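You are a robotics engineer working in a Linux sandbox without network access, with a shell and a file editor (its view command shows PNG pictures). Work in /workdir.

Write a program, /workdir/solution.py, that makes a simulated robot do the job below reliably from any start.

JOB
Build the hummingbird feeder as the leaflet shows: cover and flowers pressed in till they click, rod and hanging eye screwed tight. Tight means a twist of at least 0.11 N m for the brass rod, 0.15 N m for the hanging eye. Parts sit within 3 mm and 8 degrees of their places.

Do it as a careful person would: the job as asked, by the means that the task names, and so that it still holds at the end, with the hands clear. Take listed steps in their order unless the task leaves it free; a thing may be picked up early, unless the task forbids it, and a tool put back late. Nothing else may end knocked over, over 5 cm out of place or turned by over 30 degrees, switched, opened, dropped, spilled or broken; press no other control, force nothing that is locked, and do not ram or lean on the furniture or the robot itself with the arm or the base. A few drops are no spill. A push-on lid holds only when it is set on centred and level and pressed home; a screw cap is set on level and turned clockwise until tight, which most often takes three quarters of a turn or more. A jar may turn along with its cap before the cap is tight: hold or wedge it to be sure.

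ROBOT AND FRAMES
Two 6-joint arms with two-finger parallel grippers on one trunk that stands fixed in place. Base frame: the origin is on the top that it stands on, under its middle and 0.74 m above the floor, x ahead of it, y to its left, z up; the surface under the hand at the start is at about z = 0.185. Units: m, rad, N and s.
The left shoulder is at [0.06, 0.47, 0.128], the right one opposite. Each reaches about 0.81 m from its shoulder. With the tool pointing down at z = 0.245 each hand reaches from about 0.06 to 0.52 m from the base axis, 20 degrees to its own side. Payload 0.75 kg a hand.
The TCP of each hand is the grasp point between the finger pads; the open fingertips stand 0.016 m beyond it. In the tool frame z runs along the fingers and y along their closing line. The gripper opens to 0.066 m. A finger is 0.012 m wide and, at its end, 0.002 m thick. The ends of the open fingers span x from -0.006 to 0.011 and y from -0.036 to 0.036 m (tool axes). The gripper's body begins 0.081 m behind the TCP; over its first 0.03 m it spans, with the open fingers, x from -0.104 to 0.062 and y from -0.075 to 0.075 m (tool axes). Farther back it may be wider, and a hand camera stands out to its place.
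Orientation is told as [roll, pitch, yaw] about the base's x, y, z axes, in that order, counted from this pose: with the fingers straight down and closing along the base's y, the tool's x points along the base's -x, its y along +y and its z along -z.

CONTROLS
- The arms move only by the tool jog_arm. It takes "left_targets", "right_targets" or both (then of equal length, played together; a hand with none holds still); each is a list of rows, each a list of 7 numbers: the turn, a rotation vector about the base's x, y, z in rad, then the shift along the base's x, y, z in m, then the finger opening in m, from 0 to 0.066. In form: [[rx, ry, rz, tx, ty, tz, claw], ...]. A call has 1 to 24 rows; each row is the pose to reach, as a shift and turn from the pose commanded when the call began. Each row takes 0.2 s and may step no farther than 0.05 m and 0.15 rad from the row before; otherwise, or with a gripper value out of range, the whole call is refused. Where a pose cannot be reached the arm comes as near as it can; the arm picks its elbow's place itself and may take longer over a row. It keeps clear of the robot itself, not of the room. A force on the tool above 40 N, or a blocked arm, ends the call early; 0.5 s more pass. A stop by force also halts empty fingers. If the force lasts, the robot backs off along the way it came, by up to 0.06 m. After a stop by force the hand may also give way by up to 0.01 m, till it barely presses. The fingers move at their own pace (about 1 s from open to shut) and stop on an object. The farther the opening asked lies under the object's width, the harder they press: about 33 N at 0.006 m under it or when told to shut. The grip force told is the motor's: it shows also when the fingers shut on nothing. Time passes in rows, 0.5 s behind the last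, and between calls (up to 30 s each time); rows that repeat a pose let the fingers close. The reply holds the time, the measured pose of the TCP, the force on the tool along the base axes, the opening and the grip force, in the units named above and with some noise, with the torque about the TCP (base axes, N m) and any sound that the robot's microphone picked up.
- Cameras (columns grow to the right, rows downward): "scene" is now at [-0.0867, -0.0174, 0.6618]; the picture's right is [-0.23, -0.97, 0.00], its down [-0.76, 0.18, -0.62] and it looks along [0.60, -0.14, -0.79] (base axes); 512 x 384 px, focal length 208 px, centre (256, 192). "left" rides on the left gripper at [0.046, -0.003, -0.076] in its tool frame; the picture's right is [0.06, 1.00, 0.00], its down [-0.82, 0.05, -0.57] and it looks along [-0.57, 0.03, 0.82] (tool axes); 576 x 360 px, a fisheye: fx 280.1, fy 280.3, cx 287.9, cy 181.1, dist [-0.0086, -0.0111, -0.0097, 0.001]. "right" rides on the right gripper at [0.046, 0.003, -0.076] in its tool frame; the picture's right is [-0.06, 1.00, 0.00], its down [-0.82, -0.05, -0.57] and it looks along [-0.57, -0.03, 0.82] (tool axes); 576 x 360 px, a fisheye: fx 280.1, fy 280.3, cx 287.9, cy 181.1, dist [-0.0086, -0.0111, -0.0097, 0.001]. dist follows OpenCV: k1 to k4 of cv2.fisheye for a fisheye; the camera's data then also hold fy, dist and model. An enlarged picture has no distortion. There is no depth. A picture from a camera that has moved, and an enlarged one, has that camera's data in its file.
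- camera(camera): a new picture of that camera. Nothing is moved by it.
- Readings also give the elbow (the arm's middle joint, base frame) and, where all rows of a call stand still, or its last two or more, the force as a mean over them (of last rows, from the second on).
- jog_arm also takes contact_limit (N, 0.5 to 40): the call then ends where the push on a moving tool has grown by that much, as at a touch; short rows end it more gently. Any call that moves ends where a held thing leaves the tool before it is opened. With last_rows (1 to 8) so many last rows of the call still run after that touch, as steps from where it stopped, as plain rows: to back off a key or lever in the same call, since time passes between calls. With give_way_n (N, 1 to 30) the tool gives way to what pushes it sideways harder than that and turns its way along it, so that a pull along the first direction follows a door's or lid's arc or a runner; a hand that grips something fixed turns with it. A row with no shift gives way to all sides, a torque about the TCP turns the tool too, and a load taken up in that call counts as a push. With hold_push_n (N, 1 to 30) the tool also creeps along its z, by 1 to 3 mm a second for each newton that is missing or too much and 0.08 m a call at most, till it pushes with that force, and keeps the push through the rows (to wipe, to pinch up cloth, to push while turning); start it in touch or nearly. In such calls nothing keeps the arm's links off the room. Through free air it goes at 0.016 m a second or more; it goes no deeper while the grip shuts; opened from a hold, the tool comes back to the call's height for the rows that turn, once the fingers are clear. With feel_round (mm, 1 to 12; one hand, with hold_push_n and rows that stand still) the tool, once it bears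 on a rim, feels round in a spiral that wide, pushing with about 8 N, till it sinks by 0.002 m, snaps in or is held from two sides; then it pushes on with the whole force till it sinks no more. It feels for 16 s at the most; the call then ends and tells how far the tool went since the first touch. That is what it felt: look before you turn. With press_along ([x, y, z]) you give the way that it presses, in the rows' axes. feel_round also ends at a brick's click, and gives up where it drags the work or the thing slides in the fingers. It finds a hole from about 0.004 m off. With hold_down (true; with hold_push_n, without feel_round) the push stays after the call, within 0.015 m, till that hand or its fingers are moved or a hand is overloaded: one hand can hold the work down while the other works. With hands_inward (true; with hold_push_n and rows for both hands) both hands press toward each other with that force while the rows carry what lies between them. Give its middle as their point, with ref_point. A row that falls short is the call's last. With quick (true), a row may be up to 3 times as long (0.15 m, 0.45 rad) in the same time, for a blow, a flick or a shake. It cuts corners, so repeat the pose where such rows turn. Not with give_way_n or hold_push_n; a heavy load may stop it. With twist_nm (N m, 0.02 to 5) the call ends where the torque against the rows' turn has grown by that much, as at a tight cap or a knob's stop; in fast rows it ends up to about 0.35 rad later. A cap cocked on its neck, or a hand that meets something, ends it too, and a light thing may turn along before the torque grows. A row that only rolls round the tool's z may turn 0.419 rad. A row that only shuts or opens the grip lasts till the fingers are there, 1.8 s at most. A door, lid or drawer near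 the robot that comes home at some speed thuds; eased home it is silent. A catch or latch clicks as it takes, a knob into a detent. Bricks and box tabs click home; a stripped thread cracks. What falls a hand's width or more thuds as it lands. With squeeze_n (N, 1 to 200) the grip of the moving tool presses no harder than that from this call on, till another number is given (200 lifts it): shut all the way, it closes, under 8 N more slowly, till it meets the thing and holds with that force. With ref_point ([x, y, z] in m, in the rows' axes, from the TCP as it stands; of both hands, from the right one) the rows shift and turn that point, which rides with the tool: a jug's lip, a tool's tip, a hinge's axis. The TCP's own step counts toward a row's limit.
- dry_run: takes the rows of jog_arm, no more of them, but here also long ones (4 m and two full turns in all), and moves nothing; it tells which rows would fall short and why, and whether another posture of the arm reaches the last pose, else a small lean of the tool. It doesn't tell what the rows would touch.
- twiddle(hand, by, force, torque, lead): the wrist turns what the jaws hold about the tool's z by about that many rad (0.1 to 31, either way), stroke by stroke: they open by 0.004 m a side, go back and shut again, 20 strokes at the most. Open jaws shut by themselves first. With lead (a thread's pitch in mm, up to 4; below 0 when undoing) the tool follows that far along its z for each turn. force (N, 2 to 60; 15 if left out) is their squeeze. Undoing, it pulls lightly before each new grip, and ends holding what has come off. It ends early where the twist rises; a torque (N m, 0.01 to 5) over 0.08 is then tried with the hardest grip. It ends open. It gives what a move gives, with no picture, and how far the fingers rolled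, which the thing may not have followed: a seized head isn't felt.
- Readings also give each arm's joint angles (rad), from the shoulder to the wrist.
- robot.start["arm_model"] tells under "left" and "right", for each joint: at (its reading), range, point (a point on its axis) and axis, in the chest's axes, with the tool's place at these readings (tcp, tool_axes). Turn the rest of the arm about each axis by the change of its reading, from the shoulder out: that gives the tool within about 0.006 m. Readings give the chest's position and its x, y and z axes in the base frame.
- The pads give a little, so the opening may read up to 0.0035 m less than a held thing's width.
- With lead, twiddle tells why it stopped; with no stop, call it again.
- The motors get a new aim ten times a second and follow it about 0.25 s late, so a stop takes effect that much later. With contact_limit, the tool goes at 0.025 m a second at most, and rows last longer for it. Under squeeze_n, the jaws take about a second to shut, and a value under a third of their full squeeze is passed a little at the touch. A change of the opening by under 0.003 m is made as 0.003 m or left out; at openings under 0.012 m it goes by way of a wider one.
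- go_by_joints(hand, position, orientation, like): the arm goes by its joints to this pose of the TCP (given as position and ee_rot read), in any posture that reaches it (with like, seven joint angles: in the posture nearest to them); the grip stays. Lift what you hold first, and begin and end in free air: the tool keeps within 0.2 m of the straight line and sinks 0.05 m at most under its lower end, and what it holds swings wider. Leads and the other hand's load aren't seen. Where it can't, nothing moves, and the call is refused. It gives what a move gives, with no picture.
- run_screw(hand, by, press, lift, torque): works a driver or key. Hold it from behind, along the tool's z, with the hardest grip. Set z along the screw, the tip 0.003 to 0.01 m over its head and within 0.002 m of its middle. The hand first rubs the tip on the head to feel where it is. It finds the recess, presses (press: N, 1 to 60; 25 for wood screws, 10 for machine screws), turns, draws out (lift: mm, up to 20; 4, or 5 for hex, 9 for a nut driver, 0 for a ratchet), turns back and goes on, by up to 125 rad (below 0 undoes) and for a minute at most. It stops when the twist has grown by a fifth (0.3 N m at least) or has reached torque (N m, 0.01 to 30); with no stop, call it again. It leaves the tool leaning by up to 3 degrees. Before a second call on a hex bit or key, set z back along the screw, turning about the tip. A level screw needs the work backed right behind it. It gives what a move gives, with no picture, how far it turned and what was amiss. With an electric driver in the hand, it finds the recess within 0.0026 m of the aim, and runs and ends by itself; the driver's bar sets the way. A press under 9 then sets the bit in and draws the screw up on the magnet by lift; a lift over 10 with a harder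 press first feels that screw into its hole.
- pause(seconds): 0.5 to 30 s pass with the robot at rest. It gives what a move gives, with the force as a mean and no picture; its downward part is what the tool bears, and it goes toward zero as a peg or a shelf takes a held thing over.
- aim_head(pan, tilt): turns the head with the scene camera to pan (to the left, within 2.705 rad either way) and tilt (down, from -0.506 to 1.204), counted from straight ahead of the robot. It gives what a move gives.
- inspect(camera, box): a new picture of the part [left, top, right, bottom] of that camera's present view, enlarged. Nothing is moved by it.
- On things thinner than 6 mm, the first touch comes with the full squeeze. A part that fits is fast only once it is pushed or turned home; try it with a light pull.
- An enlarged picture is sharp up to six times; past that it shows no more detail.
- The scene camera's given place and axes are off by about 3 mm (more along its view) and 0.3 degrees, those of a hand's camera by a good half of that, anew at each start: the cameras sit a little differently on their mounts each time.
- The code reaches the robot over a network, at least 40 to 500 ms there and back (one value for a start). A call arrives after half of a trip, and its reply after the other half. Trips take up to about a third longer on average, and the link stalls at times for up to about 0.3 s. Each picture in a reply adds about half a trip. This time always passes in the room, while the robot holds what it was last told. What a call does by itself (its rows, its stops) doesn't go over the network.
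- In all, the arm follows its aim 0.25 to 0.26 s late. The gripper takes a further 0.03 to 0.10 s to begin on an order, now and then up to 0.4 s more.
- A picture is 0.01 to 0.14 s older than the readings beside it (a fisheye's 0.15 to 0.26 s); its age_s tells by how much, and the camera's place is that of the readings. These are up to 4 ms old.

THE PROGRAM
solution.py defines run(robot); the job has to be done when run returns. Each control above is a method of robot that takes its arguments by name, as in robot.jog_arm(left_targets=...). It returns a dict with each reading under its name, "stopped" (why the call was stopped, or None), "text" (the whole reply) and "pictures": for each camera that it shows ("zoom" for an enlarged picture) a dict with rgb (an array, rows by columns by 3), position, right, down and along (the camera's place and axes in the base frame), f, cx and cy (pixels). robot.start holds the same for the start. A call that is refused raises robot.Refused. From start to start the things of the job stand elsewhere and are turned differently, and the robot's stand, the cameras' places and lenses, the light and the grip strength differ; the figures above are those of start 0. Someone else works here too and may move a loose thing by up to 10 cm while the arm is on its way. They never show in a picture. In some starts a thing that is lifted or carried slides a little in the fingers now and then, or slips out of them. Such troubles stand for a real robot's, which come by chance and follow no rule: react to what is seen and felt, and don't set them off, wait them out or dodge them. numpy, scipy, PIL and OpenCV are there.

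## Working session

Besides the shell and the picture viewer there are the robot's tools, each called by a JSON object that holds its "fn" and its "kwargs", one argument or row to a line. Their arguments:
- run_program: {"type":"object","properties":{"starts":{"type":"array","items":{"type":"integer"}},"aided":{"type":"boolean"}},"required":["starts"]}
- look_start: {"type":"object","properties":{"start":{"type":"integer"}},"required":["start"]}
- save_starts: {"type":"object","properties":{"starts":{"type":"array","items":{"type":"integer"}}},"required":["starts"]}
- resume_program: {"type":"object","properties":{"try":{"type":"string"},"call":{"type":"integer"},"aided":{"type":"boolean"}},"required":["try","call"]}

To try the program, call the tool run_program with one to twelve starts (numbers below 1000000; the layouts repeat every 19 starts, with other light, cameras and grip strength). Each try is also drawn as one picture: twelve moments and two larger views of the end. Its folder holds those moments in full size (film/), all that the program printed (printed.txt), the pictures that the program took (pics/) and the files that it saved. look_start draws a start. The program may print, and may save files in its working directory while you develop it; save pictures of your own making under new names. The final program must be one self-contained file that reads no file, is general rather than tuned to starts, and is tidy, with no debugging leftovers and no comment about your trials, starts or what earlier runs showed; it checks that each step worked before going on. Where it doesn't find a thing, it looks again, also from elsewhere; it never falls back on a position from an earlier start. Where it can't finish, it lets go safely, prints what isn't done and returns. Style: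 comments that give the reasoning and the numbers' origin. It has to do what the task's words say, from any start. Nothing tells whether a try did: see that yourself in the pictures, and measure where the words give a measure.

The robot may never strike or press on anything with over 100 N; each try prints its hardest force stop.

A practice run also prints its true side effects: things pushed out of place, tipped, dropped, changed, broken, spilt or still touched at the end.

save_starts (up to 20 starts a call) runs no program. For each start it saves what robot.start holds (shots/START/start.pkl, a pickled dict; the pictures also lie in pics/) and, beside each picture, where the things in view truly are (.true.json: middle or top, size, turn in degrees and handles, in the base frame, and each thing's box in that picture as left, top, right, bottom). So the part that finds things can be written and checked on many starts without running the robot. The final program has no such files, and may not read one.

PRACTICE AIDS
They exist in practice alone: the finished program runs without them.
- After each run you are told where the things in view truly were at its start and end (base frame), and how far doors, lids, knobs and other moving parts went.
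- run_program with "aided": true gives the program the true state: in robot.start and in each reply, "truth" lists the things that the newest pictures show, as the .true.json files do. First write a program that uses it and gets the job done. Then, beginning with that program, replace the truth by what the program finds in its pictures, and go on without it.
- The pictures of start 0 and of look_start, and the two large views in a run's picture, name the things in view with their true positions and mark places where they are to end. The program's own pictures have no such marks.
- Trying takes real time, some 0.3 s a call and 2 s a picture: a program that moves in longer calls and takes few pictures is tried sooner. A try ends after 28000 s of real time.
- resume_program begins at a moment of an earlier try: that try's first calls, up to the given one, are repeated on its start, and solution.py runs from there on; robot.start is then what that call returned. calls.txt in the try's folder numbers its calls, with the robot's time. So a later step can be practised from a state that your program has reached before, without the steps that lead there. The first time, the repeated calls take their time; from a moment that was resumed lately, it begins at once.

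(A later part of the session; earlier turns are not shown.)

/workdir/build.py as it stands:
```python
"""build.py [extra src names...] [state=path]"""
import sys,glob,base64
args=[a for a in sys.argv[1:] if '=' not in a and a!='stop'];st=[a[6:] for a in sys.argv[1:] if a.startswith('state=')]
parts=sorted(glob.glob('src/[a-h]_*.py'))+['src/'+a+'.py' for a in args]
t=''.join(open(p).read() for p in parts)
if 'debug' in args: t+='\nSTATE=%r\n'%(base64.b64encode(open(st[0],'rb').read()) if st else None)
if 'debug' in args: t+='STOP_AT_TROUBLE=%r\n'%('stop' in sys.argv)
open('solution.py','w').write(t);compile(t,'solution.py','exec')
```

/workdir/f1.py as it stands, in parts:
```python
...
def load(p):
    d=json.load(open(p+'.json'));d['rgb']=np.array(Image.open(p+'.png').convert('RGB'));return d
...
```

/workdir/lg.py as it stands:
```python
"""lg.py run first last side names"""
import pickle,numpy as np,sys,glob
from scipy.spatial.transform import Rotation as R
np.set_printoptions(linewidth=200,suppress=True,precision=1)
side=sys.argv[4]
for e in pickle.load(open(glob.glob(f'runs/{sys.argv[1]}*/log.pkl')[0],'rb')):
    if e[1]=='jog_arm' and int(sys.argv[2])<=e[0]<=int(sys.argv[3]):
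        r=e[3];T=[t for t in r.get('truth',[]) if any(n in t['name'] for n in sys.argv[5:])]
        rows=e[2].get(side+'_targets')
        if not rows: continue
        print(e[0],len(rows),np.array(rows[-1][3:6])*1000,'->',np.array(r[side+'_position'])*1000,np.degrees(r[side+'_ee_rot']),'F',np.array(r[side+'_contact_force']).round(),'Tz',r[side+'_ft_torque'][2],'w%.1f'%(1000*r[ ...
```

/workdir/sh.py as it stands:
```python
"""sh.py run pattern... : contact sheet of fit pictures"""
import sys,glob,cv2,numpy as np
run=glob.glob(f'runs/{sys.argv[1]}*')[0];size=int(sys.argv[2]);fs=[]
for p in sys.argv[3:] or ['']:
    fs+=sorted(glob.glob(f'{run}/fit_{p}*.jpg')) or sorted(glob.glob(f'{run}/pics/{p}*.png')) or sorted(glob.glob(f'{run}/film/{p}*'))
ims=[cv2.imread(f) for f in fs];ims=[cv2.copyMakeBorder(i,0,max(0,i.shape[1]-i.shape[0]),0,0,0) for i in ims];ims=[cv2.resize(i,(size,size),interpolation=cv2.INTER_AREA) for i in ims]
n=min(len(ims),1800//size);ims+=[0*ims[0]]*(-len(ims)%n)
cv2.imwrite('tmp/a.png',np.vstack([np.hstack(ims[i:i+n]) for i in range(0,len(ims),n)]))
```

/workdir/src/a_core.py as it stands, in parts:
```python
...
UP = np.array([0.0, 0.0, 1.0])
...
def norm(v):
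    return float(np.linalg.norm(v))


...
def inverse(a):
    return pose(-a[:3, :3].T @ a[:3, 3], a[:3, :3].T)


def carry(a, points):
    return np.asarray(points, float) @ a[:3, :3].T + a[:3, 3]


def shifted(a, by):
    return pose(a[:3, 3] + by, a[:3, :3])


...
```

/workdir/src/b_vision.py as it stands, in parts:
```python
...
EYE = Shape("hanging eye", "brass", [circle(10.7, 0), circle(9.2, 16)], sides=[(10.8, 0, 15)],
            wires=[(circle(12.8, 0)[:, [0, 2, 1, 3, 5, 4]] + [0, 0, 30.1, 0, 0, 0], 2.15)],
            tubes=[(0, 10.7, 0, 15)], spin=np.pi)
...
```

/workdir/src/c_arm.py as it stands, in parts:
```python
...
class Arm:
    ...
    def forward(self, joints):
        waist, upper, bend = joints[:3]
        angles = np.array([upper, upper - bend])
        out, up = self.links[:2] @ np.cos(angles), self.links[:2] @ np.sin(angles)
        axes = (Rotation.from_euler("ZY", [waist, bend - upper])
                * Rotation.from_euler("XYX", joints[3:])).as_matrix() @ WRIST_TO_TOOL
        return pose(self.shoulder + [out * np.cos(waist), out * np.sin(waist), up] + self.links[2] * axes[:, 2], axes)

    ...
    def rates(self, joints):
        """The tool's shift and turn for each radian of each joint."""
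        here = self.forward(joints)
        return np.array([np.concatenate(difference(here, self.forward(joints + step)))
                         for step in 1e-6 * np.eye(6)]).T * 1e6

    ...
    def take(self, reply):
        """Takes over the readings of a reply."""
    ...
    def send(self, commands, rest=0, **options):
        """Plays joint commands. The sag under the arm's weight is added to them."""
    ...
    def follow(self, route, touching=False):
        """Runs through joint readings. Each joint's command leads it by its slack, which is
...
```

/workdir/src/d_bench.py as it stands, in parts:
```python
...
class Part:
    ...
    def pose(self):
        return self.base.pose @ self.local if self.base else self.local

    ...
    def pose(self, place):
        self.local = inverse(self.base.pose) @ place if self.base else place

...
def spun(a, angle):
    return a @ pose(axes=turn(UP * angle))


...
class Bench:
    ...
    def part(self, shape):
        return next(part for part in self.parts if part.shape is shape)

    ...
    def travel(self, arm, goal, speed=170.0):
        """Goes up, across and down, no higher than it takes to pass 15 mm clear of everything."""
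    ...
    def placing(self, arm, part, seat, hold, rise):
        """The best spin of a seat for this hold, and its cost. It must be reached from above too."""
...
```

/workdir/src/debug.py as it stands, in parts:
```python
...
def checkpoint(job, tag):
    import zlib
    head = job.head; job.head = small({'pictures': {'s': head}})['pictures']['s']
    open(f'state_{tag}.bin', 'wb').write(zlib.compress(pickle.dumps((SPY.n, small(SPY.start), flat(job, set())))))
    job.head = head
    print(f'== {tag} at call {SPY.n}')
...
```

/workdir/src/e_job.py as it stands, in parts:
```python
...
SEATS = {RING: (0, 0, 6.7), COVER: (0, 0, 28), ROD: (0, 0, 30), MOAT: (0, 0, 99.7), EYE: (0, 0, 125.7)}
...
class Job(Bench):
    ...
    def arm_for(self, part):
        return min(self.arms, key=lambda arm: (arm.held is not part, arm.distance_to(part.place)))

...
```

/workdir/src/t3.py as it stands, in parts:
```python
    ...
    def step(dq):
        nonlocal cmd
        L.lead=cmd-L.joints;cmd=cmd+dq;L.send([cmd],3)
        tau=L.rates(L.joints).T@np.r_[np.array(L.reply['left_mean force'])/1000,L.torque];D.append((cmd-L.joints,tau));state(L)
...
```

View /workdir/tmp/a.png

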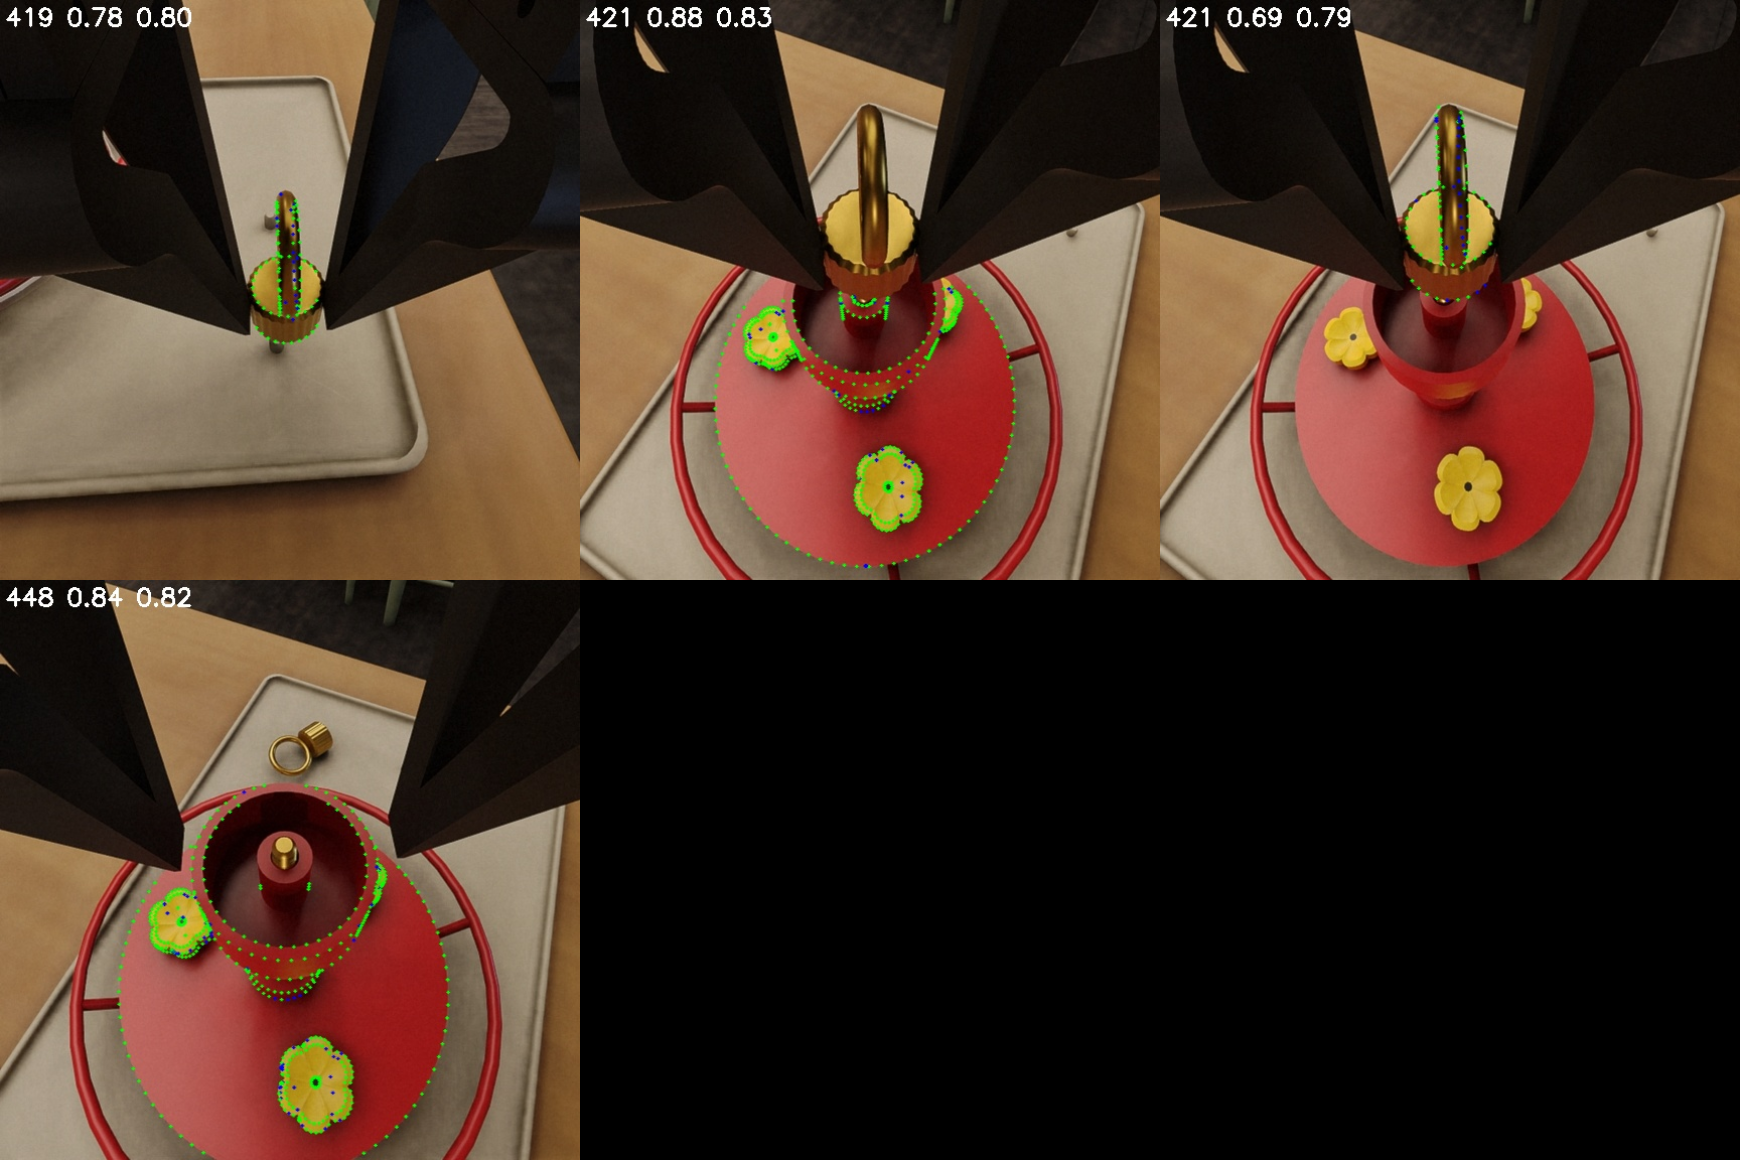

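```bash
cd /workdir && cat runs/034_start4/printed.txt | cut -c1-200 | tail -62; echo; cat runs/034_start9/printed.txt | cut -c1-200 | head -20
```

```text
   40 lower r tilt1 [256.  -27.2  37.2] [-0.1  0.6] F [1. 4. 6.] Tz 0.02 roll 0.059 w 5.0 | 172 10 7 y66.0 t1 | 172 9 0 y-4.0 t0
 [43] measure perch ring by right m0.69 s0.49 at [171.4  12.6   3.8] moved [-0.8 -0.9 -1.4] [0.2 0.1 0. ]
 [43] measure basin by right m0.86 s0.48 at [171.7  11.5  -2.6] moved [-0.1 -0.2 -0.2] [-0.2  0.1  0.1]
== 3 at call 43
## 4 press on the cover call 43 t 76.5
 [46] measure basin by left m0.81 s0.67 at [170.8   8.6   1.7] moved [-0.9 -2.9  4.4] [-0.1  0.   0. ]
 [47] measure basin by left m0.85 s0.78 at [171.3   9.3   2. ] moved [0.4 0.6 0.3] [-0.1  0.1  0. ]
 [48] measure perch ring by head m0.71 s0.55 at [170.4  10.9   8.7] moved [-0.9  1.5 -0. ] [-0.   0.   2.1]
 [50] measure cover by left m0.94 s0.95 at [ 25.6 244.9   7.6] moved [-0.6  0.9 -0.8] [ 0.  -0.  -0.2]
 [52] measure cover by left m0.91 s0.81 at [ 24.1 243.4   7.6] moved [-1.5 -1.5 -0. ] [-0.1  0.1  0.3]
   56 grasp l tilt0 [ 24.  243.8  39.3] [-0.4 -0.1] F [-0. -0.  6.] Tz -0.02 roll -0.447 w 33.0 | 28 245 5 y91.0 t0
 [58] measure cover by left m0.94 s0.48 at [ 26.  245.4  35.6] moved [ 1.2 -0.6  0.3] [-0.4  0.   0.2]
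 [61] measure cover by left m0.92 s0.48 at [170.1  12.   70.9] moved [-0.  0.  0.] [0. 0. 0.]
 [62] measure perch ring by head m0.75 s0.43 at [170.4  11.2   8.7] moved [-0.9  1.8 -0. ] [0.  0.  2.1]
   68 bring l tilt1 [170.4   9.6  90.9] [-0.1  0.8] F [-3. 16. -2.] Tz 0.08 roll 0.330 w 33.0 | 173 10 57 y69.0 t0 | 172 9 0 y-4.0 t0
   71 lower l tilt1 [170.1   8.5  64.8] [0.2 0.5] F [ 1. -4.  7.] Tz 0.0 roll 0.331 w 33.0 | 173 9 31 y68.0 t0 | 172 8 0 y-4.0 t0
   [77] jog_arm  ['heard: snap']
   77 press l tilt1 [169.7   8.5  61.5] [0.  0.6] F [ 2. -3. 21.] Tz 0.01 roll 0.332 w 33.0 | 172 9 28 y68.0 t0 | 172 9 0 y-4.0 t0
== 4 at call 80
## 5 press in a flower call 80 t 125.2
 [82] measure flower by left m0.91 s1.00 at [186.7 190.7  10.9] moved [-0.5  1.4  7.6] [ 0.1 -0.1  1.3]
 [84] measure flower by left m0.92 s1.00 at [186.4 187.8  10.4] moved [-0.3 -2.9 -0.5] [-0.1 -0.  -0.1]
   89 grasp l tilt0 [185.9 187.8  38.4] [-0.1 -0. ] F [ 0. -2.  7.] Tz 0.09 roll -0.139 w 27.5
 [91] measure flower by left m0.84 s0.87 at [186.  190.8  37.9] moved [ 0.9  0.5 -0.3] [-0.   0.4 -0.4]
 [93] measure flower by left m0.85 s0.86 at [216.5  -8.4  59.5] moved [0.  0.1 0.3] [-0.  -0.3  0.3]
 [93] measure cover by left m0.96 s0.41 at [169.2   8.2  29.3] moved [-1.9  0.3 -0.5] [-0.  -0.1  0.3]
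   94 bring l tilt0 [213.1  -9.   74.6] [ 0.3 -0. ] F [ 1. -1.  4.] Tz 0.01 roll -0.212 w 27.5 | 172 9 0 y-4.0 t0
   96 lower l tilt0 [213.   -9.8  64.6] [ 0.3 -0. ] F [ 2. -7. 12.] Tz 0.04 roll -0.210 w 27.5 | 172 8 0 y-4.0 t0
   [99] jog_arm  ['heard: snap']
   99 press l tilt0 [213.   -9.5  63.3] [ 0.3 -0.3] F [  5. -14.  21.] Tz -0.04 roll -0.204 w 27.5 | 172 8 0 y-4.0 t0
== 5 at call 102
## 6 press in a flower call 102 t 152.5
 [104] measure flower by left m0.82 s1.00 at [181.4 250.7   9.6] moved [-4.4  1.7  6.2] [-0.6  0.2  2.3]
 [106] measure flower by left m0.92 s1.00 at [184.3 250.   10.8] moved [ 2.9 -0.7  1.1] [-0.1  0.  -0.1]
   110 grasp l tilt0 [184.3 249.9  38.7] [ 0.1 -0.1] F [-0.  1.  7.] Tz 0.04 roll -0.060 w 27.5
 [112] measure flower by left m0.86 s0.87 at [184.7 251.8  38.4] moved [ 1.2 -0.3 -0.6] [-0.2  0.4 -0.3]
 [114] measure flower by left m0.90 s0.86 at [159.9  57.3  59.2] moved [0.2 0.3 0.3] [ 0.3 -0.7  0.7]
 [114] measure cover by left m0.87 s0.35 at [171.6   7.5  30.2] moved [ 2.4 -0.7  0.9] [ 0.  -0.  -0.4]
   120 bring l tilt1 [162.6  54.9  76.2] [-0.9  0.1] F [-5. 14. -2.] Tz 0.01 roll 0.087 w 27.5 | 172 8 0 y-4.0 t0
   125 sink l tilt1 [164.2  53.   73.7] [-0.3 -1.1] F [ 2. -5. 13.] Tz 0.04 roll 0.081 w 27.5 | 172 8 0 y-4.0 t0
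   130 sink l tilt3 [165.2  49.9  73.4] [ 0.1 -2.5] F [-0. -2. 11.] Tz 0.0 roll 0.079 w 27.5 | 172 8 0 y-4.0 t0
   135 sink l tilt4 [166.4  46.4  73.5] [ 0.9 -4.1] F [ 0. -5. 12.] Tz -0.02 roll 0.078 w 27.5 | 172 7 0 y-4.0 t0
   140 sink l tilt6 [168.2  40.6  72.6] [ 1.4 -6.2] F [ 2. -8. 14.] Tz 0.01 roll 0.074 w 27.5 | 172 7 0 y-4.0 t0
Trying to press in a flower: the flower doesn't go down.
!! recover None call 141
 [145] measure flower by left m0.30 s0.85 at [181.9 247.3  45.2] moved [-2.2  0.6  0.9] [-0.6  5.1 -3.6]
## 6 press in a flower call 154 t 231.9
 [156] measure flower by left m0.21 s1.00 at [204.2 229.1   1.8] moved [ 7.3 13.3 -1. ] [-0.2 -0.1  2.2]
Trying to press in a flower: the flower isn't where it should be.
!! recover flower call 156
## 6 press in a flower call 165 t 249.3
 [167] measure flower by left m0.30 s1.00 at [202.4 224.7  -1.6] moved [ 5.4  8.6 -3.8] [-0.3 -1.  -1.3]
Trying to press in a flower: the flower isn't where it should be.
!! recover flower call 167
## 6 press in a flower call 176 t 266.7
 [178] measure flower by left m0.26 s1.00 at [201.5 228.2   0.4] moved [ 4.6 12.6 -2.6] [-0.7 -0.  -1.8]
Trying to press in a flower: the flower isn't where it should be.
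!! recover flower call 178
## 6 press in a flower call 187 t 284.4
 [189] measure flower by left m0.25 s1.01 at [201.  229.5   1.1] moved [ 4.  13.8 -1.9] [-0.4 -0.1 -3.4]
Trying to press in a flower: the flower isn't where it should be.
Not done: press in a flower; press in a flower; bring the feeder under a hand; set the rod on; screw the rod tight; put on the moat cup; set the eye on; screw the eye tight.

## 0 find the parts call 0 t 0.0
== 0 at call 11
## 1 calibrate the arms call 11 t 7.2
 [13] measure perch ring by right m0.92 s0.82 at [ 405.4 -240.9    5.3] moved [-2.1 12.   3.7] [ 3.1  0.8 -0.8]
 [14] measure perch ring by right m0.92 s0.82 at [ 407.3 -251.7    3.9] moved [-0.  -0.1  0.1] [ 0.1  0.1 -0. ]
 [17] measure cover by left m0.93 s0.94 at [433.8 271.4   3.3] moved [6.  1.4 1.7] [ 2.2 -0.1  0.9]
 [18] measure cover by left m0.93 s0.94 at [434.9 267.1   4.8] moved [0.2 0.4 0.4] [ 0.  -0.   0.1]
Trying to calibrate the arms: can't find the flower.
!! recover None call 33
Trying to calibrate the arms: can't find the flower.
!! recover None call 57
Traceback (most recent call last):
  File "solution.py", line 1512, in run
    test(restore(robot))
    ~~~~^^^^^^^^^^^^^^^^
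  File "solution.py", line 1546, in test
```

```bash
cd /workdir && python3 lg.py 034_start4 113 126 left "flower port" | cut -c1-250; python3 sh.py 034_start4 580 093_cov 114 145 156 167
```

```text
113 7 [ -27.5 -194.2   16.6] -> [158.8  55.8  88. ] [  0.6  -0.4 -79.6] F [-3. 16. -4.] Tz 0.07 w27.5 | 217 -9 44 y88.0 t0 | 162 57 67 y69.0 t1 | 212 344 17 y87.0 t0 
115 4 [  5.    1.3 -14.7] -> [163.8  52.6  77.1] [ -0.5  -1.5 -80.6] F [-1. -4.  7.] Tz 0.01 w27.5 | 217 -9 44 y88.0 t0 | 166 53 57 y68.0 t1 | 212 344 17 y87.0 t0 
116 2 [-3.1  2.9 -0.2] -> [163.2  54.7  76.1] [ -0.5  -1.  -80.6] F [ 2. -3.  4.] Tz 0.03 w27.5 | 217 -9 44 y88.0 t0 | 165 55 56 y68.0 t1 | 212 344 17 y87.0 t0 
117 2 [ 0.3 -4.4  4.5] -> [162.1  55.2  76.2] [ -0.2  -0.6 -80.5] F [-3. 17. -4.] Tz -0.01 w27.5 | 217 -9 44 y88.0 t0 | 164 56 56 y68.0 t0 | 212 344 17 y87.0 t0 
118 2 [ 0.5 -0.8  0.9] -> [161.9  54.7  76.5] [  0.   -0.6 -80.8] F [-3. 15. -3.] Tz 0.1 w27.5 | 217 -9 44 y88.0 t0 | 164 55 56 y68.0 t0 | 212 344 17 y87.0 t0 
119 2 [ 1.6 -0.2  0.5] -> [162.3  53.6  77.5] [ -0.1  -0.7 -80.8] F [-4. 17. -3.] Tz -0.09 w27.5 | 217 -9 44 y88.0 t0 | 164 54 57 y68.0 t0 | 212 344 17 y87.0 t0 
120 2 [ 0.6  1.4 -1.7] -> [162.9  54.   76.6] [ -0.8  -0.5 -80.3] F [-5. 14. -2.] Tz 0.01 w27.5 | 217 -9 44 y88.0 t0 | 165 55 56 y68.0 t1 | 212 344 17 y87.0 t0 
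121 4 [ -0.5   1.8 -12.1] -> [163.5  52.5  74.2] [ -0.7  -1.3 -80.3] F [  2. -10.  18.] Tz -0.01 w27.5 | 217 -9 44 y88.0 t0 | 166 53 54 y68.0 t1 | 212 344 17 y87.0 t0 
122 4 [ 0.3 -3.7 15.8] -> [163.6  52.6  74.4] [ -0.7  -1.3 -80.3] F [-0.  5. -4.] Tz 0.04 w27.5 | 217 -9 44 y88.0 t0 | 166 53 54 y68.0 t1 | 212 344 17 y87.0 t0 
123 2 [ 0.4 -1.6 11.4] -> [164.2  53.4  77.3] [ -0.5  -1.3 -80.3] F [ 2. -4. -5.] Tz 0.01 w27.5 | 217 -9 44 y88.0 t0 | 166 54 57 y68.0 t1 | 212 344 17 y87.0 t0 
124 24 [ -0.1   3.9 -24.4] -> [164.5  52.1  74.1] [ -0.4  -1.6 -80.2] F [ 1. -5. 14.] Tz 0.05 w27.5 | 217 -10 44 y88.0 t0 | 167 53 54 y68.0 t1 | 212 344 17 y87.0 t0 
125 1 [0. 0. 0.] -> [164.5  52.1  74.1] [ -0.4  -1.7 -80.1] F [ 2. -5. 13.] Tz 0.04 w27.5 | 217 -10 44 y88.0 t0 | 167 52 54 y68.0 t1 | 212 344 17 y87.0 t0 
126 4 [-0.  0. -9.] -> [165.   50.2  73.9] [ -0.4  -2.7 -80.1] F [ 0. -5. 23.] Tz 0.09 w27.5 | 217 -10 44 y88.0 t0 | 168 51 54 y69.0 t1 | 212 344 17 y87.0 t0 
```

View /workdir/tmp/a.png

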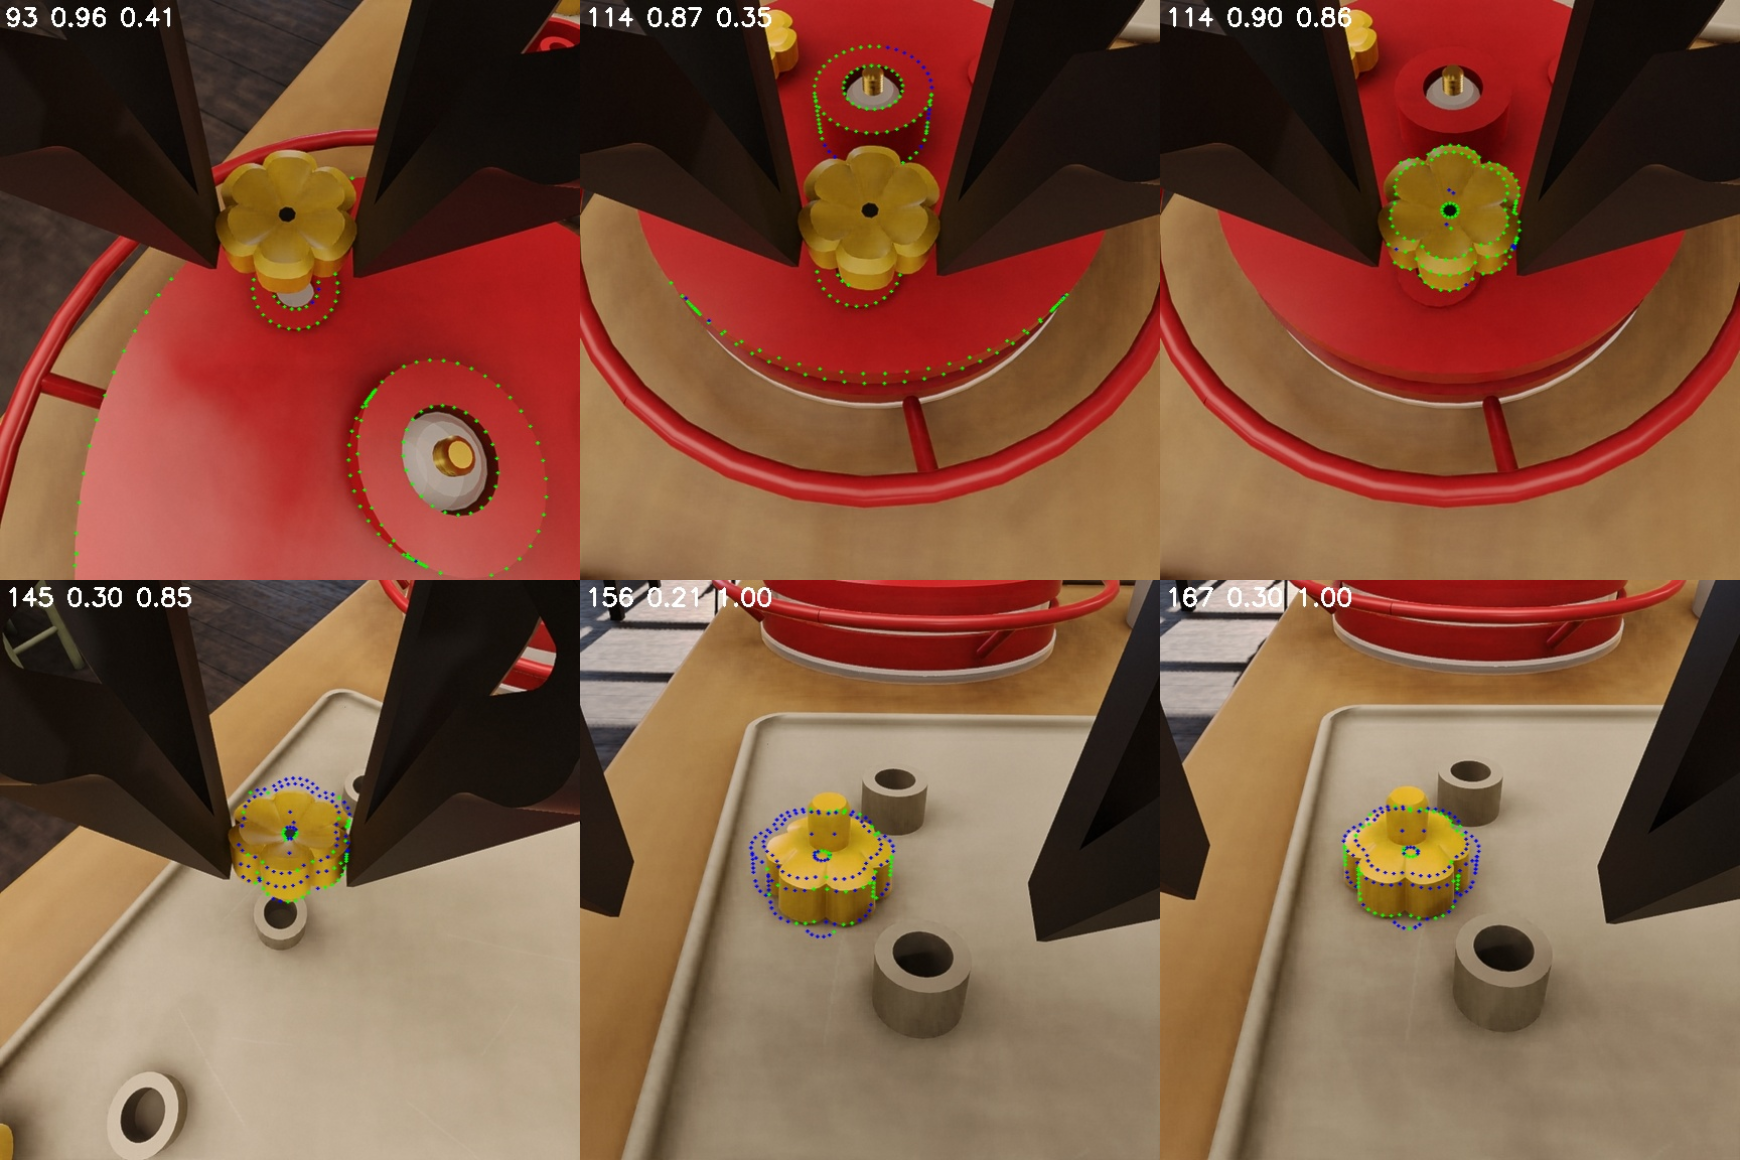

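```bash
cd /workdir
cat > src/t1.py <<'EOF'

def solve(arm, point, target, free):
    joints = arm.joints.copy()
    for _ in range(3):
        tool = arm.forward(joints + arm.offset); rates = arm.rates(joints + arm.offset)
        lever = tool[:3, :3] @ point
        J = rates[:3] + np.cross(rates[3:].T, lever).T
        joints[free] += np.linalg.solve(J[:, free], target - carry(tool, point))
    return joints

def test(job):
    job.attempt = 0
    eye = job.part(EYE); seat = SEATS[EYE]
    arm = job.take(eye, lambda: job.cover.pose @ pose(seat), 28, job.arm_for(job.cover))
    spin = job.placing(arm, eye, job.cover.pose @ pose(seat), inverse(arm.grip), 28)[1]
    goal = lambda h: shifted(spun(job.cover.pose @ pose(seat), spin), UP * h) @ inverse(arm.grip)
    job.travel(arm, goal(40))
    job.spin = spin
    checkpoint(job, 'hover')
    rng = np.random.default_rng(0)
    point = arm.grip[:3, 3]
    base = carry(arm.tool, point)
    for centre in (0, 1):
      for trial in range(6):
        target = base + [*rng.uniform(-3, 3, 2), -14]
        for k in range(4):
            j = solve(arm, point, target, [1, 3, 4]); step = j - arm.joints; step[1] = 0
            err = (arm.rates(arm.joints) @ step)[:2]
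            if norm(err) < 0.25: break
            before = arm.joints
            arm.follow([arm.joints + step])
            print('   trim', step * 1e3, 'got', (arm.joints - before) * 1e3)
        j = solve(arm, point, target, [1, 3, 4]); step = (j - arm.joints) * [0, 1, 0, 0, 0, 0]
        if centre:
            keep = arm.command[1]; c = arm.joints.copy(); c[1] = keep; arm.send([c])
        before = arm.joints
        arm.follow(list(np.linspace(arm.joints, arm.joints + step, 5)[1:]))
        print(centre, 'down', step[1] * 1e3, 'got', (arm.joints - before) * 1e3, 'err', carry(arm.tool, point) - target, arm.force)
        before = arm.joints
        arm.follow(list(np.linspace(arm.joints, arm.joints - step, 5)[1:]))
        print(centre, '  up', 'got', (arm.joints - before) * 1e3)
EOF
python3 build.py debug t1 state=runs/034_start1/state_11.bin
```

```text
(no output)
```

{"fn": "resume_program", "kwargs": {
  "try": "034_start1",
  "call": 406,
  "aided": true
}}

```text
start 1: the program ran to its end; ended at 771 s after 92 calls; force stops 0; side effects: hum eye is still touched; picture: runs/035_start1/film.png
truly, at the start (base frame, m): nectar basin middle [0.478, 0.047, 0.033], turned 71.0 degrees; perch ring middle [0.408, -0.211, 0.02], turned 91.0 degrees; ant moat cup middle [0.573, -0.149, 0.018], turned 91.0 degrees; feeder cover middle [0.427, 0.292, 0.02], turned 86.0 degrees; flower port middle [0.582, 0.222, 0.019], turned 86.0 degrees; flower port middle [0.586, 0.282, 0.019], turned 86.0 degrees; flower port middle [0.493, 0.394, 0.017], turned -99.0 degrees; brass rod middle [0.577, -0.221, 0.057], turned 91.0 degrees; hanging eye middle [0.577, -0.281, 0.029], turned 91.0 degrees; breakfast plate middle [0.255, -0.73, 0.196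], turned 180.0 degrees; berry bowl middle [0.295, -0.935, 0.208], turned 180.0 degrees; feeder leaflet middle [0.18, 0.04, 0.133], turned 90.0 degrees; flower tray middle [0.466, 0.29, 0.009], turned 86.0 degrees
truly, at the end (base frame, m): nectar basin middle [0.424, -0.199, 0.038], turned 31.0 degrees; perch ring middle [0.425, -0.2, 0.026], turned 82.0 degrees; ant moat cup middle [0.423, -0.199, 0.146], turned 102.0 degrees; feeder cover middle [0.424, -0.199, 0.048], turned 70.0 degrees; flower port middle [0.469, -0.216, 0.049], turned 31.0 degrees; flower port middle [0.416, -0.152, 0.049], turned 9.0 degrees; flower port middle [0.387, -0.23, 0.049], turned 169.0 degrees; brass rod middle [0.424, -0.199, 0.115], turned 94.0 degrees; hanging eye middle [0.416, -0.204, 0.243], turned 40.0 degrees; perch tray middle [0.461, -0.21, 0.007], turned 91.0 degrees; flower tray middle [0.466, 0.29, 0.009], turned 86.0 degrees; feeder leaflet middle [0.18, 0.04, 0.133], turned 90.0 degrees
 -0.1 -4.6  8.8 -0.5]
   trim [ 0.   0.   0.   1.3 -0.9  0. ] got [-0.   1.7  2.2  5.5 -7.2  0.7]
1 down -68.99954055440294 got [ -1.  -64.8   2.5   0.7  -2.2   1.3] err [0.4 1.  1.2] [-7.8 -4.6 -2. ]
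1   up got [-2.  62.8  3.4  1.6  5.4 -1.8]
   trim [ 0.   0.   0.   5.2 -4.   0. ] got [-0.4 -0.6 -2.4  9.4 -2.5 -1. ]
   trim [ 0.   0.   0.  -3.4  1.1  0. ] got [  0.9   2.4  -2.3 -12.    3.9   1.1]
   trim [ 0.   0.   0.   6.8 -0.2  0. ] got [-0.7  1.5 -1.3 14.3 -0.2 -2.3]
   trim [ 0.   0.   0.  -6.1  1.3  0. ] got [ 0.5  0.4 -0.6 -9.   0.3  1. ]
1 down -71.48430301086816 got [  0.8 -71.   -5.    0.    3.2  -0.9] err [0.6 0.3 1.9] [-15.3 -10.   -7.1]
1   up got [-2.1 68.5  0.2 -2.1 -0.  -0.7]
   trim [ 0.   0.   0.  12.8 -5.   0. ] got [-0.1  2.5  1.2 12.9 -8.9  0.7]
   trim [0.  0.  0.  0.  2.5 0. ] got [0.5 5.8 1.3 2.3 0.6 0.9]
   trim [ 0.   0.   0.  -3.4  0.5  0. ] got [-0.1  1.6  0.7 -3.3  4.8 -1.5]
   trim [ 0.   0.   0.   0.2 -5.   0. ] got [-0.   0.1  0.1 -1.7 -5.1 -0.5]
1 down -80.064645994826 got [ -0.1 -75.8  -1.9   0.4   3.2   1.3] err [-0.2 -0.7  2.7] [-9.5 -6.4 -4.6]
1   up got [-0.5 78.4  1.4 -0.1 -4.2  0.1]
   trim [ 0.   0.   0.   9.4 16.   0. ] got [ 0.3  4.5  1.3  9.5 13.2 -4.6]
   trim [ 0.   0.   0.  -0.8  1.5  0. ] got [-0.6  1.   1.7 -3.3  2.1 -1.1]
   trim [ 0.   0.   0.   3.8 -2.4  0. ] got [-0.3  0.4  0.5  7.1  0.4  0.9]
   trim [ 0.   0.   0.  -2.6 -3.4  0. ] got [-0.2 -0.8 -2.7 -2.7 -3.3 -0.8]
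1 down -88.3974250927716 got [  1.1 -84.6  -0.6  -1.7   1.1   1.2] err [0.2 0.2 2. ] [-10.3  -6.1  -3.3]
1   up got [-3.4 89.5  3.9 -0.1 -1.5 -2.9]
   trim [ 0.   0.   0.   4.8 10.8  0. ] got [-0.  -0.8 -2.   4.4 10.6  0.2]
   trim [0.  0.  0.  0.4 2.3 0. ] got [-0.1  0.4 -0.5  0.   0.8 -0. ]
   trim [0.  0.  0.  0.5 2.  0. ] got [0.7 1.1 0.4 2.7 5.8 1.5]
   trim [ 0.   0.   0.  -3.7 -4.3  0. ] got [ -0.3   1.8   2.4  -6.4 -10.1   0. ]
1 down -94.04953898868962 got [ -1.2 -94.6   0.9  -0.7  -1.2  -1. ] err [ 1.6 -0.7 -0.4] [-6.4 -4.2 -0.7]
1   up got [-0.9 92.7  6.5 -0.2  2.  -1.3]
   trim [  0.    0.    0.    9.9 -27.9   0. ] got [ -0.4   2.9  -2.7   6.4 -25.   -0.6]
   trim [ 0.   0.   0.   4.4 -0.1  0. ] got [-0.1  0.4  0.1  7.1 -0.2  0.9]
   trim [ 0.   0.   0.  -2.5  0.   0. ] got [ 0.8  0.  -0.4 -3.9 -1.9  0.1]
   trim [ 0.   0.   0.  -0.2  2.4  0. ] got [-0.1  2.1  2.8  0.1 -2.7 -0.3]
1 down -92.36661708000693 got [ -0.  -83.4   8.2   1.6  -2.2   0.3] err [-1.5 -0.7  1. ] [-5.4 -3.6 -0.8]
1   up got [ 1.4 76.8 -9.2 -0.7 10.8 -0.3]
```

```bash
cd /workdir && cat runs/035_start1/printed.txt | cut -c1-200 | head -60; python3 - <<'EOF'
import pickle,numpy as np
np.set_printoptions(linewidth=200,suppress=True,precision=1)
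L=pickle.load(open('runs/035_start1/log.pkl','rb'))
for e in L[-12:]:
    if e[1]=='jog_arm': print(e[0],np.array(e[2]['right_targets'][-1])*1000,np.array(e[3]['right_joint angles'])*1000,e[3]['t'])
print(e[3]['text'])
EOF
```

```text
 [408] measure hanging eye by right m0.80 s1.00 at [ 579.1 -284.2   10.3] moved [ 1.  -5.9  6.4] [-0.   0.5  0.2]
 [410] measure hanging eye by right m0.79 s1.00 at [ 583.7 -283.4   10.6] moved [4.6 0.8 0.3] [0.7 0.2 0.1]
 [421] measure hanging eye by right m0.81 s0.80 at [ 585.8 -283.1   40.1] moved [ 0.3 -1.2  0.4] [ 1.1  1.  -2.7]
== hover at call 422
   trim [ 0.   0.   0.  -7.3  9.9  0. ] got [ 1.7  2.5  2.9 -4.9 11.3 -0.6]
   trim [ 0.   0.   0.  -5.8 -4.4  0. ] got [  0.1   1.1   2.5  -6.2 -11.9   0.5]
   trim [0.  0.  0.  0.3 4.8 0. ] got [-0.4  0.8  1.   5.6  5.4 -1.2]
   trim [ 0.   0.   0.  -4.5 -1.6  0. ] got [ 0.8  0.6  1.2 -9.1  0.7  1.3]
0 down -31.64538435358888 got [  2.7 -27.2  -0.8  -3.8  -2.6   0.1] err [-0.1 -0.4  2.3] [-6.9 -6.2  0.7]
0   up got [-0.3 25.4  1.   2.1  1.3  4.9]
   trim [ 0.   0.   0.   3.9 14.8  0. ] got [ 0.6  5.8 -0.5  4.9 10.6  1.8]
   trim [ 0.   0.   0.  -2.2  4.8  0. ] got [-0.2  2.8  2.7  0.4 10.1  0.3]
   trim [ 0.   0.   0.  -2.2 -8.2  0. ] got [ 2.4 -0.3 -1.1 -9.4 -7.9  0.4]
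   trim [0.  0.  0.  2.4 1.  0. ] got [ 0.5 -0.3 -1.8  0.   1.5  0.5]
0 down -38.88148354944021 got [ -1.1 -33.7  -0.   10.6   0.1  -1. ] err [-0.9  1.2  2.2] [-1.7 -0.9  4. ]
0   up got [-1.5 36.9  1.  -0.5  0.8  0.2]
   trim [  0.    0.    0.    3.7 -32.2   0. ] got [  0.5   1.3  -2.1   5.3 -31.3   0.1]
   trim [ 0.   0.   0.  -2.6  1.3  0. ] got [ 0.1  0.3 -1.6 -4.4  6.6 -0.3]
   trim [ 0.   0.   0.   1.6 -3.6  0. ] got [-0.2  0.7 -0.   2.5 -6.1 -0. ]
   trim [ 0.   0.   0.  -0.5  2.6  0. ] got [-0.   1.9  3.2  0.2 -4.3 -0.2]
0 down -44.708325665615554 got [  1.5 -41.7   0.4  -2.9   0.8   1.2] err [0.2 0.3 1.2] [-4.  -2.7  0.7]
0   up got [-0.9 37.6 -0.4 -1.8  6.8  0.9]
   trim [0.  0.  0.  2.3 3.4 0. ] got [ 0.2  4.7  1.5 -0.3  6.2 -1.6]
   trim [ 0.   0.   0.   2.1 -4.4  0. ] got [-0.8  0.2 -1.5  4.4 -3.1  0.8]
0 down -45.66300719245498 got [  0.8 -39.5  -0.6   2.7  -5.6   0.1] err [0.2 1.5 2.9] [-11.9  -7.8  -4.8]
0   up got [ 2.5 39.8  1.  -0.3  0.6  2.3]
   trim [ 0.   0.   0.  -4.2  3.   0. ] got [ 0.3  0.4 -2.5 -2.   2.8  0.1]
   trim [ 0.   0.   0.  -2.9  3.   0. ] got [-1.1  2.2  0.9 -9.2  2.8 -0.5]
   trim [ 0.   0.   0.   8.6 -0.8  0. ] got [ 0.9  1.6  0.2 12.4 -1.9  1.8]
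   trim [ 0.   0.   0.  -5.6  0.9  0. ] got [-0.8  3.8  3.1 -7.8 -3.8 -1.1]
0 down -52.44647754541154 got [ -1.6 -43.9   4.3  -0.9   5.1  -5.4] err [-0.7 -2.7  2.7] [-15.7 -10.8  -7.5]
0   up got [-1.7 46.4 -2.9  0.1  5.3 -0.7]
   trim [  0.    0.    0.  -13.5  -1.2   0. ] got [  0.9   5.4   1.8 -10.6  -3.1   0.1]
   trim [ 0.   0.   0.  -4.7  0.   0. ] got [-0.6 -1.6 -4.1 -3.   2.3  0.9]
   trim [ 0.   0.   0.  -0.4  2.1  0. ] got [-0.5  1.9 -2.7 -3.4 10.4 -0.9]
   trim [ 0.   0.   0.   3.9 -5.4  0. ] got [ 0.3  0.2 -0.9  7.7 -8.4 -0.5]
0 down -64.51339165933756 got [ -0.2 -57.    1.4  -2.4  -8.5   1.4] err [1.4 1.5 2.8] [-2.5 -1.8  1.9]
0   up got [-1.5 59.8  1.7  3.9  1.3 -1.1]
   trim [ 0.   0.   0.  -2.4  6.3  0. ] got [ 0.5  2.4  1.8 -5.8 12.3 -0.2]
   trim [ 0.   0.   0.   2.5 -7.9  0. ] got [  1.2  -0.6  -2.8   3.1 -12.6   1.5]
   trim [ 0.   0.   0.  -3.2  7.9  0. ] got [ 0.   1.  -0.1 -4.6  8.8 -0.5]
   trim [ 0.   0.   0.   1.3 -0.9  0. ] got [-0.   1.7  2.2  5.5 -7.2  0.7]
1 down -68.99954055440294 got [ -1.  -64.8   2.5   0.7  -2.2   1.3] err [0.4 1.  1.2] [-7.8 -4.6 -2. ]
1   up got [-2.  62.8  3.4  1.6  5.4 -1.8]
   trim [ 0.   0.   0.   5.2 -4.   0. ] got [-0.4 -0.6 -2.4  9.4 -2.5 -1. ]
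   trim [ 0.   0.   0.  -3.4  1.1  0. ] got [  0.9   2.4  -2.3 -12.    3.9   1.1]
   trim [ 0.   0.   0.   6.8 -0.2  0. ] got [-0.7  1.5 -1.3 14.3 -0.2 -2.3]
   trim [ 0.   0.   0.  -6.1  1.3  0. ] got [ 0.5  0.4 -0.6 -9.   0.3  1. ]
1 down -71.48430301086816 got [  0.8 -71.   -5.    0.    3.2  -0.9] err [0.6 0.3 1.9] [-15.3 -10.   -7.1]
1   up got [-2.1 68.5  0.2 -2.1 -0.  -0.7]
   trim [ 0.   0.   0.  12.8 -5.   0. ] got [-0.1  2.5  1.2 12.9 -8.9  0.7]
   trim [0.  0.  0.  0.  2.5 0. ] got [0.5 5.8 1.3 2.3 0.6 0.9]
   trim [ 0.   0.   0.  -3.4  0.5  0. ] got [-0.1  1.6  0.7 -3.3  4.8 -1.5]
   trim [ 0.   0.   0.   0.2 -5.   0. ] got [-0.   0.1  0.1 -1.7 -5.1 -0.5]
1 down -80.064645994826 got [ -0.1 -75.8  -1.9   0.4   3.2   1.3] err [-0.2 -0.7  2.7] [-9.5 -6.4 -4.6]
1   up got [-0.5 78.4  1.4 -0.1 -4.2  0.1]
   trim [ 0.   0.   0.   9.4 16.   0. ] got [ 0.3  4.5  1.3  9.5 13.2 -4.6]
   trim [ 0.   0.   0.  -0.8  1.5  0. ] got [-0.6  1.   1.7 -3.3  2.1 -1.1]
   trim [ 0.   0.   0.   3.8 -2.4  0. ] got [-0.3  0.4  0.5  7.1  0.4  0.9]
   trim [ 0.   0.   0.  -2.6 -3.4  0. ] got [-0.2 -0.8 -2.7 -2.7 -3.3 -0.8]
487 [-0.3  2.3  0.3 -0.5 -0.1  0.   0. ] [ 611.  293.    0. 1110.   52. 1758.  -75.] 757.3
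488 [  0.2 -14.8  -2.4   3.    0.   -0.    0. ] [ 611.  293.    0. 1110.   45. 1751.  -75.] 758.4
489 [-2.8  8.2 -1.4 -0.9 -1.1 -1.3  0. ] [ 611.  293.    0. 1110.   45. 1751.  -75.] 759.2
490 [-72.9 104.3  -0.   11.5   8.1 -56.    0. ] [ 609.  386.    0. 1112.   45. 1749.  -75.] 760.9
491 [  74.7 -106.8    0.   -11.9   -8.3   57.3    0. ] [ 607.  295.    0. 1117.   45. 1752.  -75.] 762.5
492 [ 27.  -18.2   0.9   3.6   5.4   0.4   0. ] [ 607.  291.    0. 1117.   51. 1724.  -75.] 763.6
493 [ 3.5  2.4  0.9 -0.5  0.7  0.1  0. ] [ 609.  290.    0. 1117.   58. 1724.  -75.] 764.6
494 [-6.1 -4.2 -1.6  0.9 -1.2 -0.1  0. ] [ 609.  290.    0. 1117.   54. 1723.  -75.] 765.7
495 [-5.   6.6  0.4 -1.3 -1.  -0.1  0. ] [ 609.  290.    0. 1117.   54. 1721.  -75.] 766.7
496 [ 0.7  3.2  0.2  0.2 -0.4 -1.9  0. ] [ 609.  288.    0. 1121.   54. 1719.  -75.] 767.5
497 [-70.4 101.1  -0.   11.2   7.8 -54.7   0. ] [ 609.  372.    0. 1131.   56. 1717.  -75.] 769.2
498 [  73.4 -105.4    0.   -11.8   -8.2   56.9    0. ] [ 609.  295.    0. 1119.   54. 1730.  -75.] 770.8
t: 770.8
left_position: [0.3277, 0.457, 0.2675]
left_ee_rot: [0.065, -0.253, -0.099]
left_contact_force: [0.3, -0.6, 1.2]
left_ft_torque: [0.02, 0.0, -0.02]
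left_gripper_width: 0.0594
left_grasp_force: 0.0
left_joint angles: [0.096, -0.459, 0.0, 1.906, -0.065, 1.443, 0.005]
left_elbow: [-0.019, 0.478, 0.423]
right_position: [0.4147, -0.2089, 0.2449]
right_ee_rot: [0.054, -0.003, 0.693]
right_contact_force: [-0.9, -0.8, -11.1]
right_ft_torque: [0.08, -0.33, 0.03]
right_gripper_width: 0.021
right_grasp_force: 31.1
right_joint angles: [0.609, 0.295, 0.0, 1.119, 0.054, 1.73, -0.075]
right_elbow: [0.178, -0.3872, 0.398]
right joints allow a turn about the tool's z of: [3.142, -2.967]
chest position: [0.0001, 0.0001, 0.128]
chest axes: [[1.0, 0.0, 0.0], [0.0, 1.0, 0.0], [0.0, 0.0, 1.0]]
head pan, tilt: [-0.002, 0.845]
```

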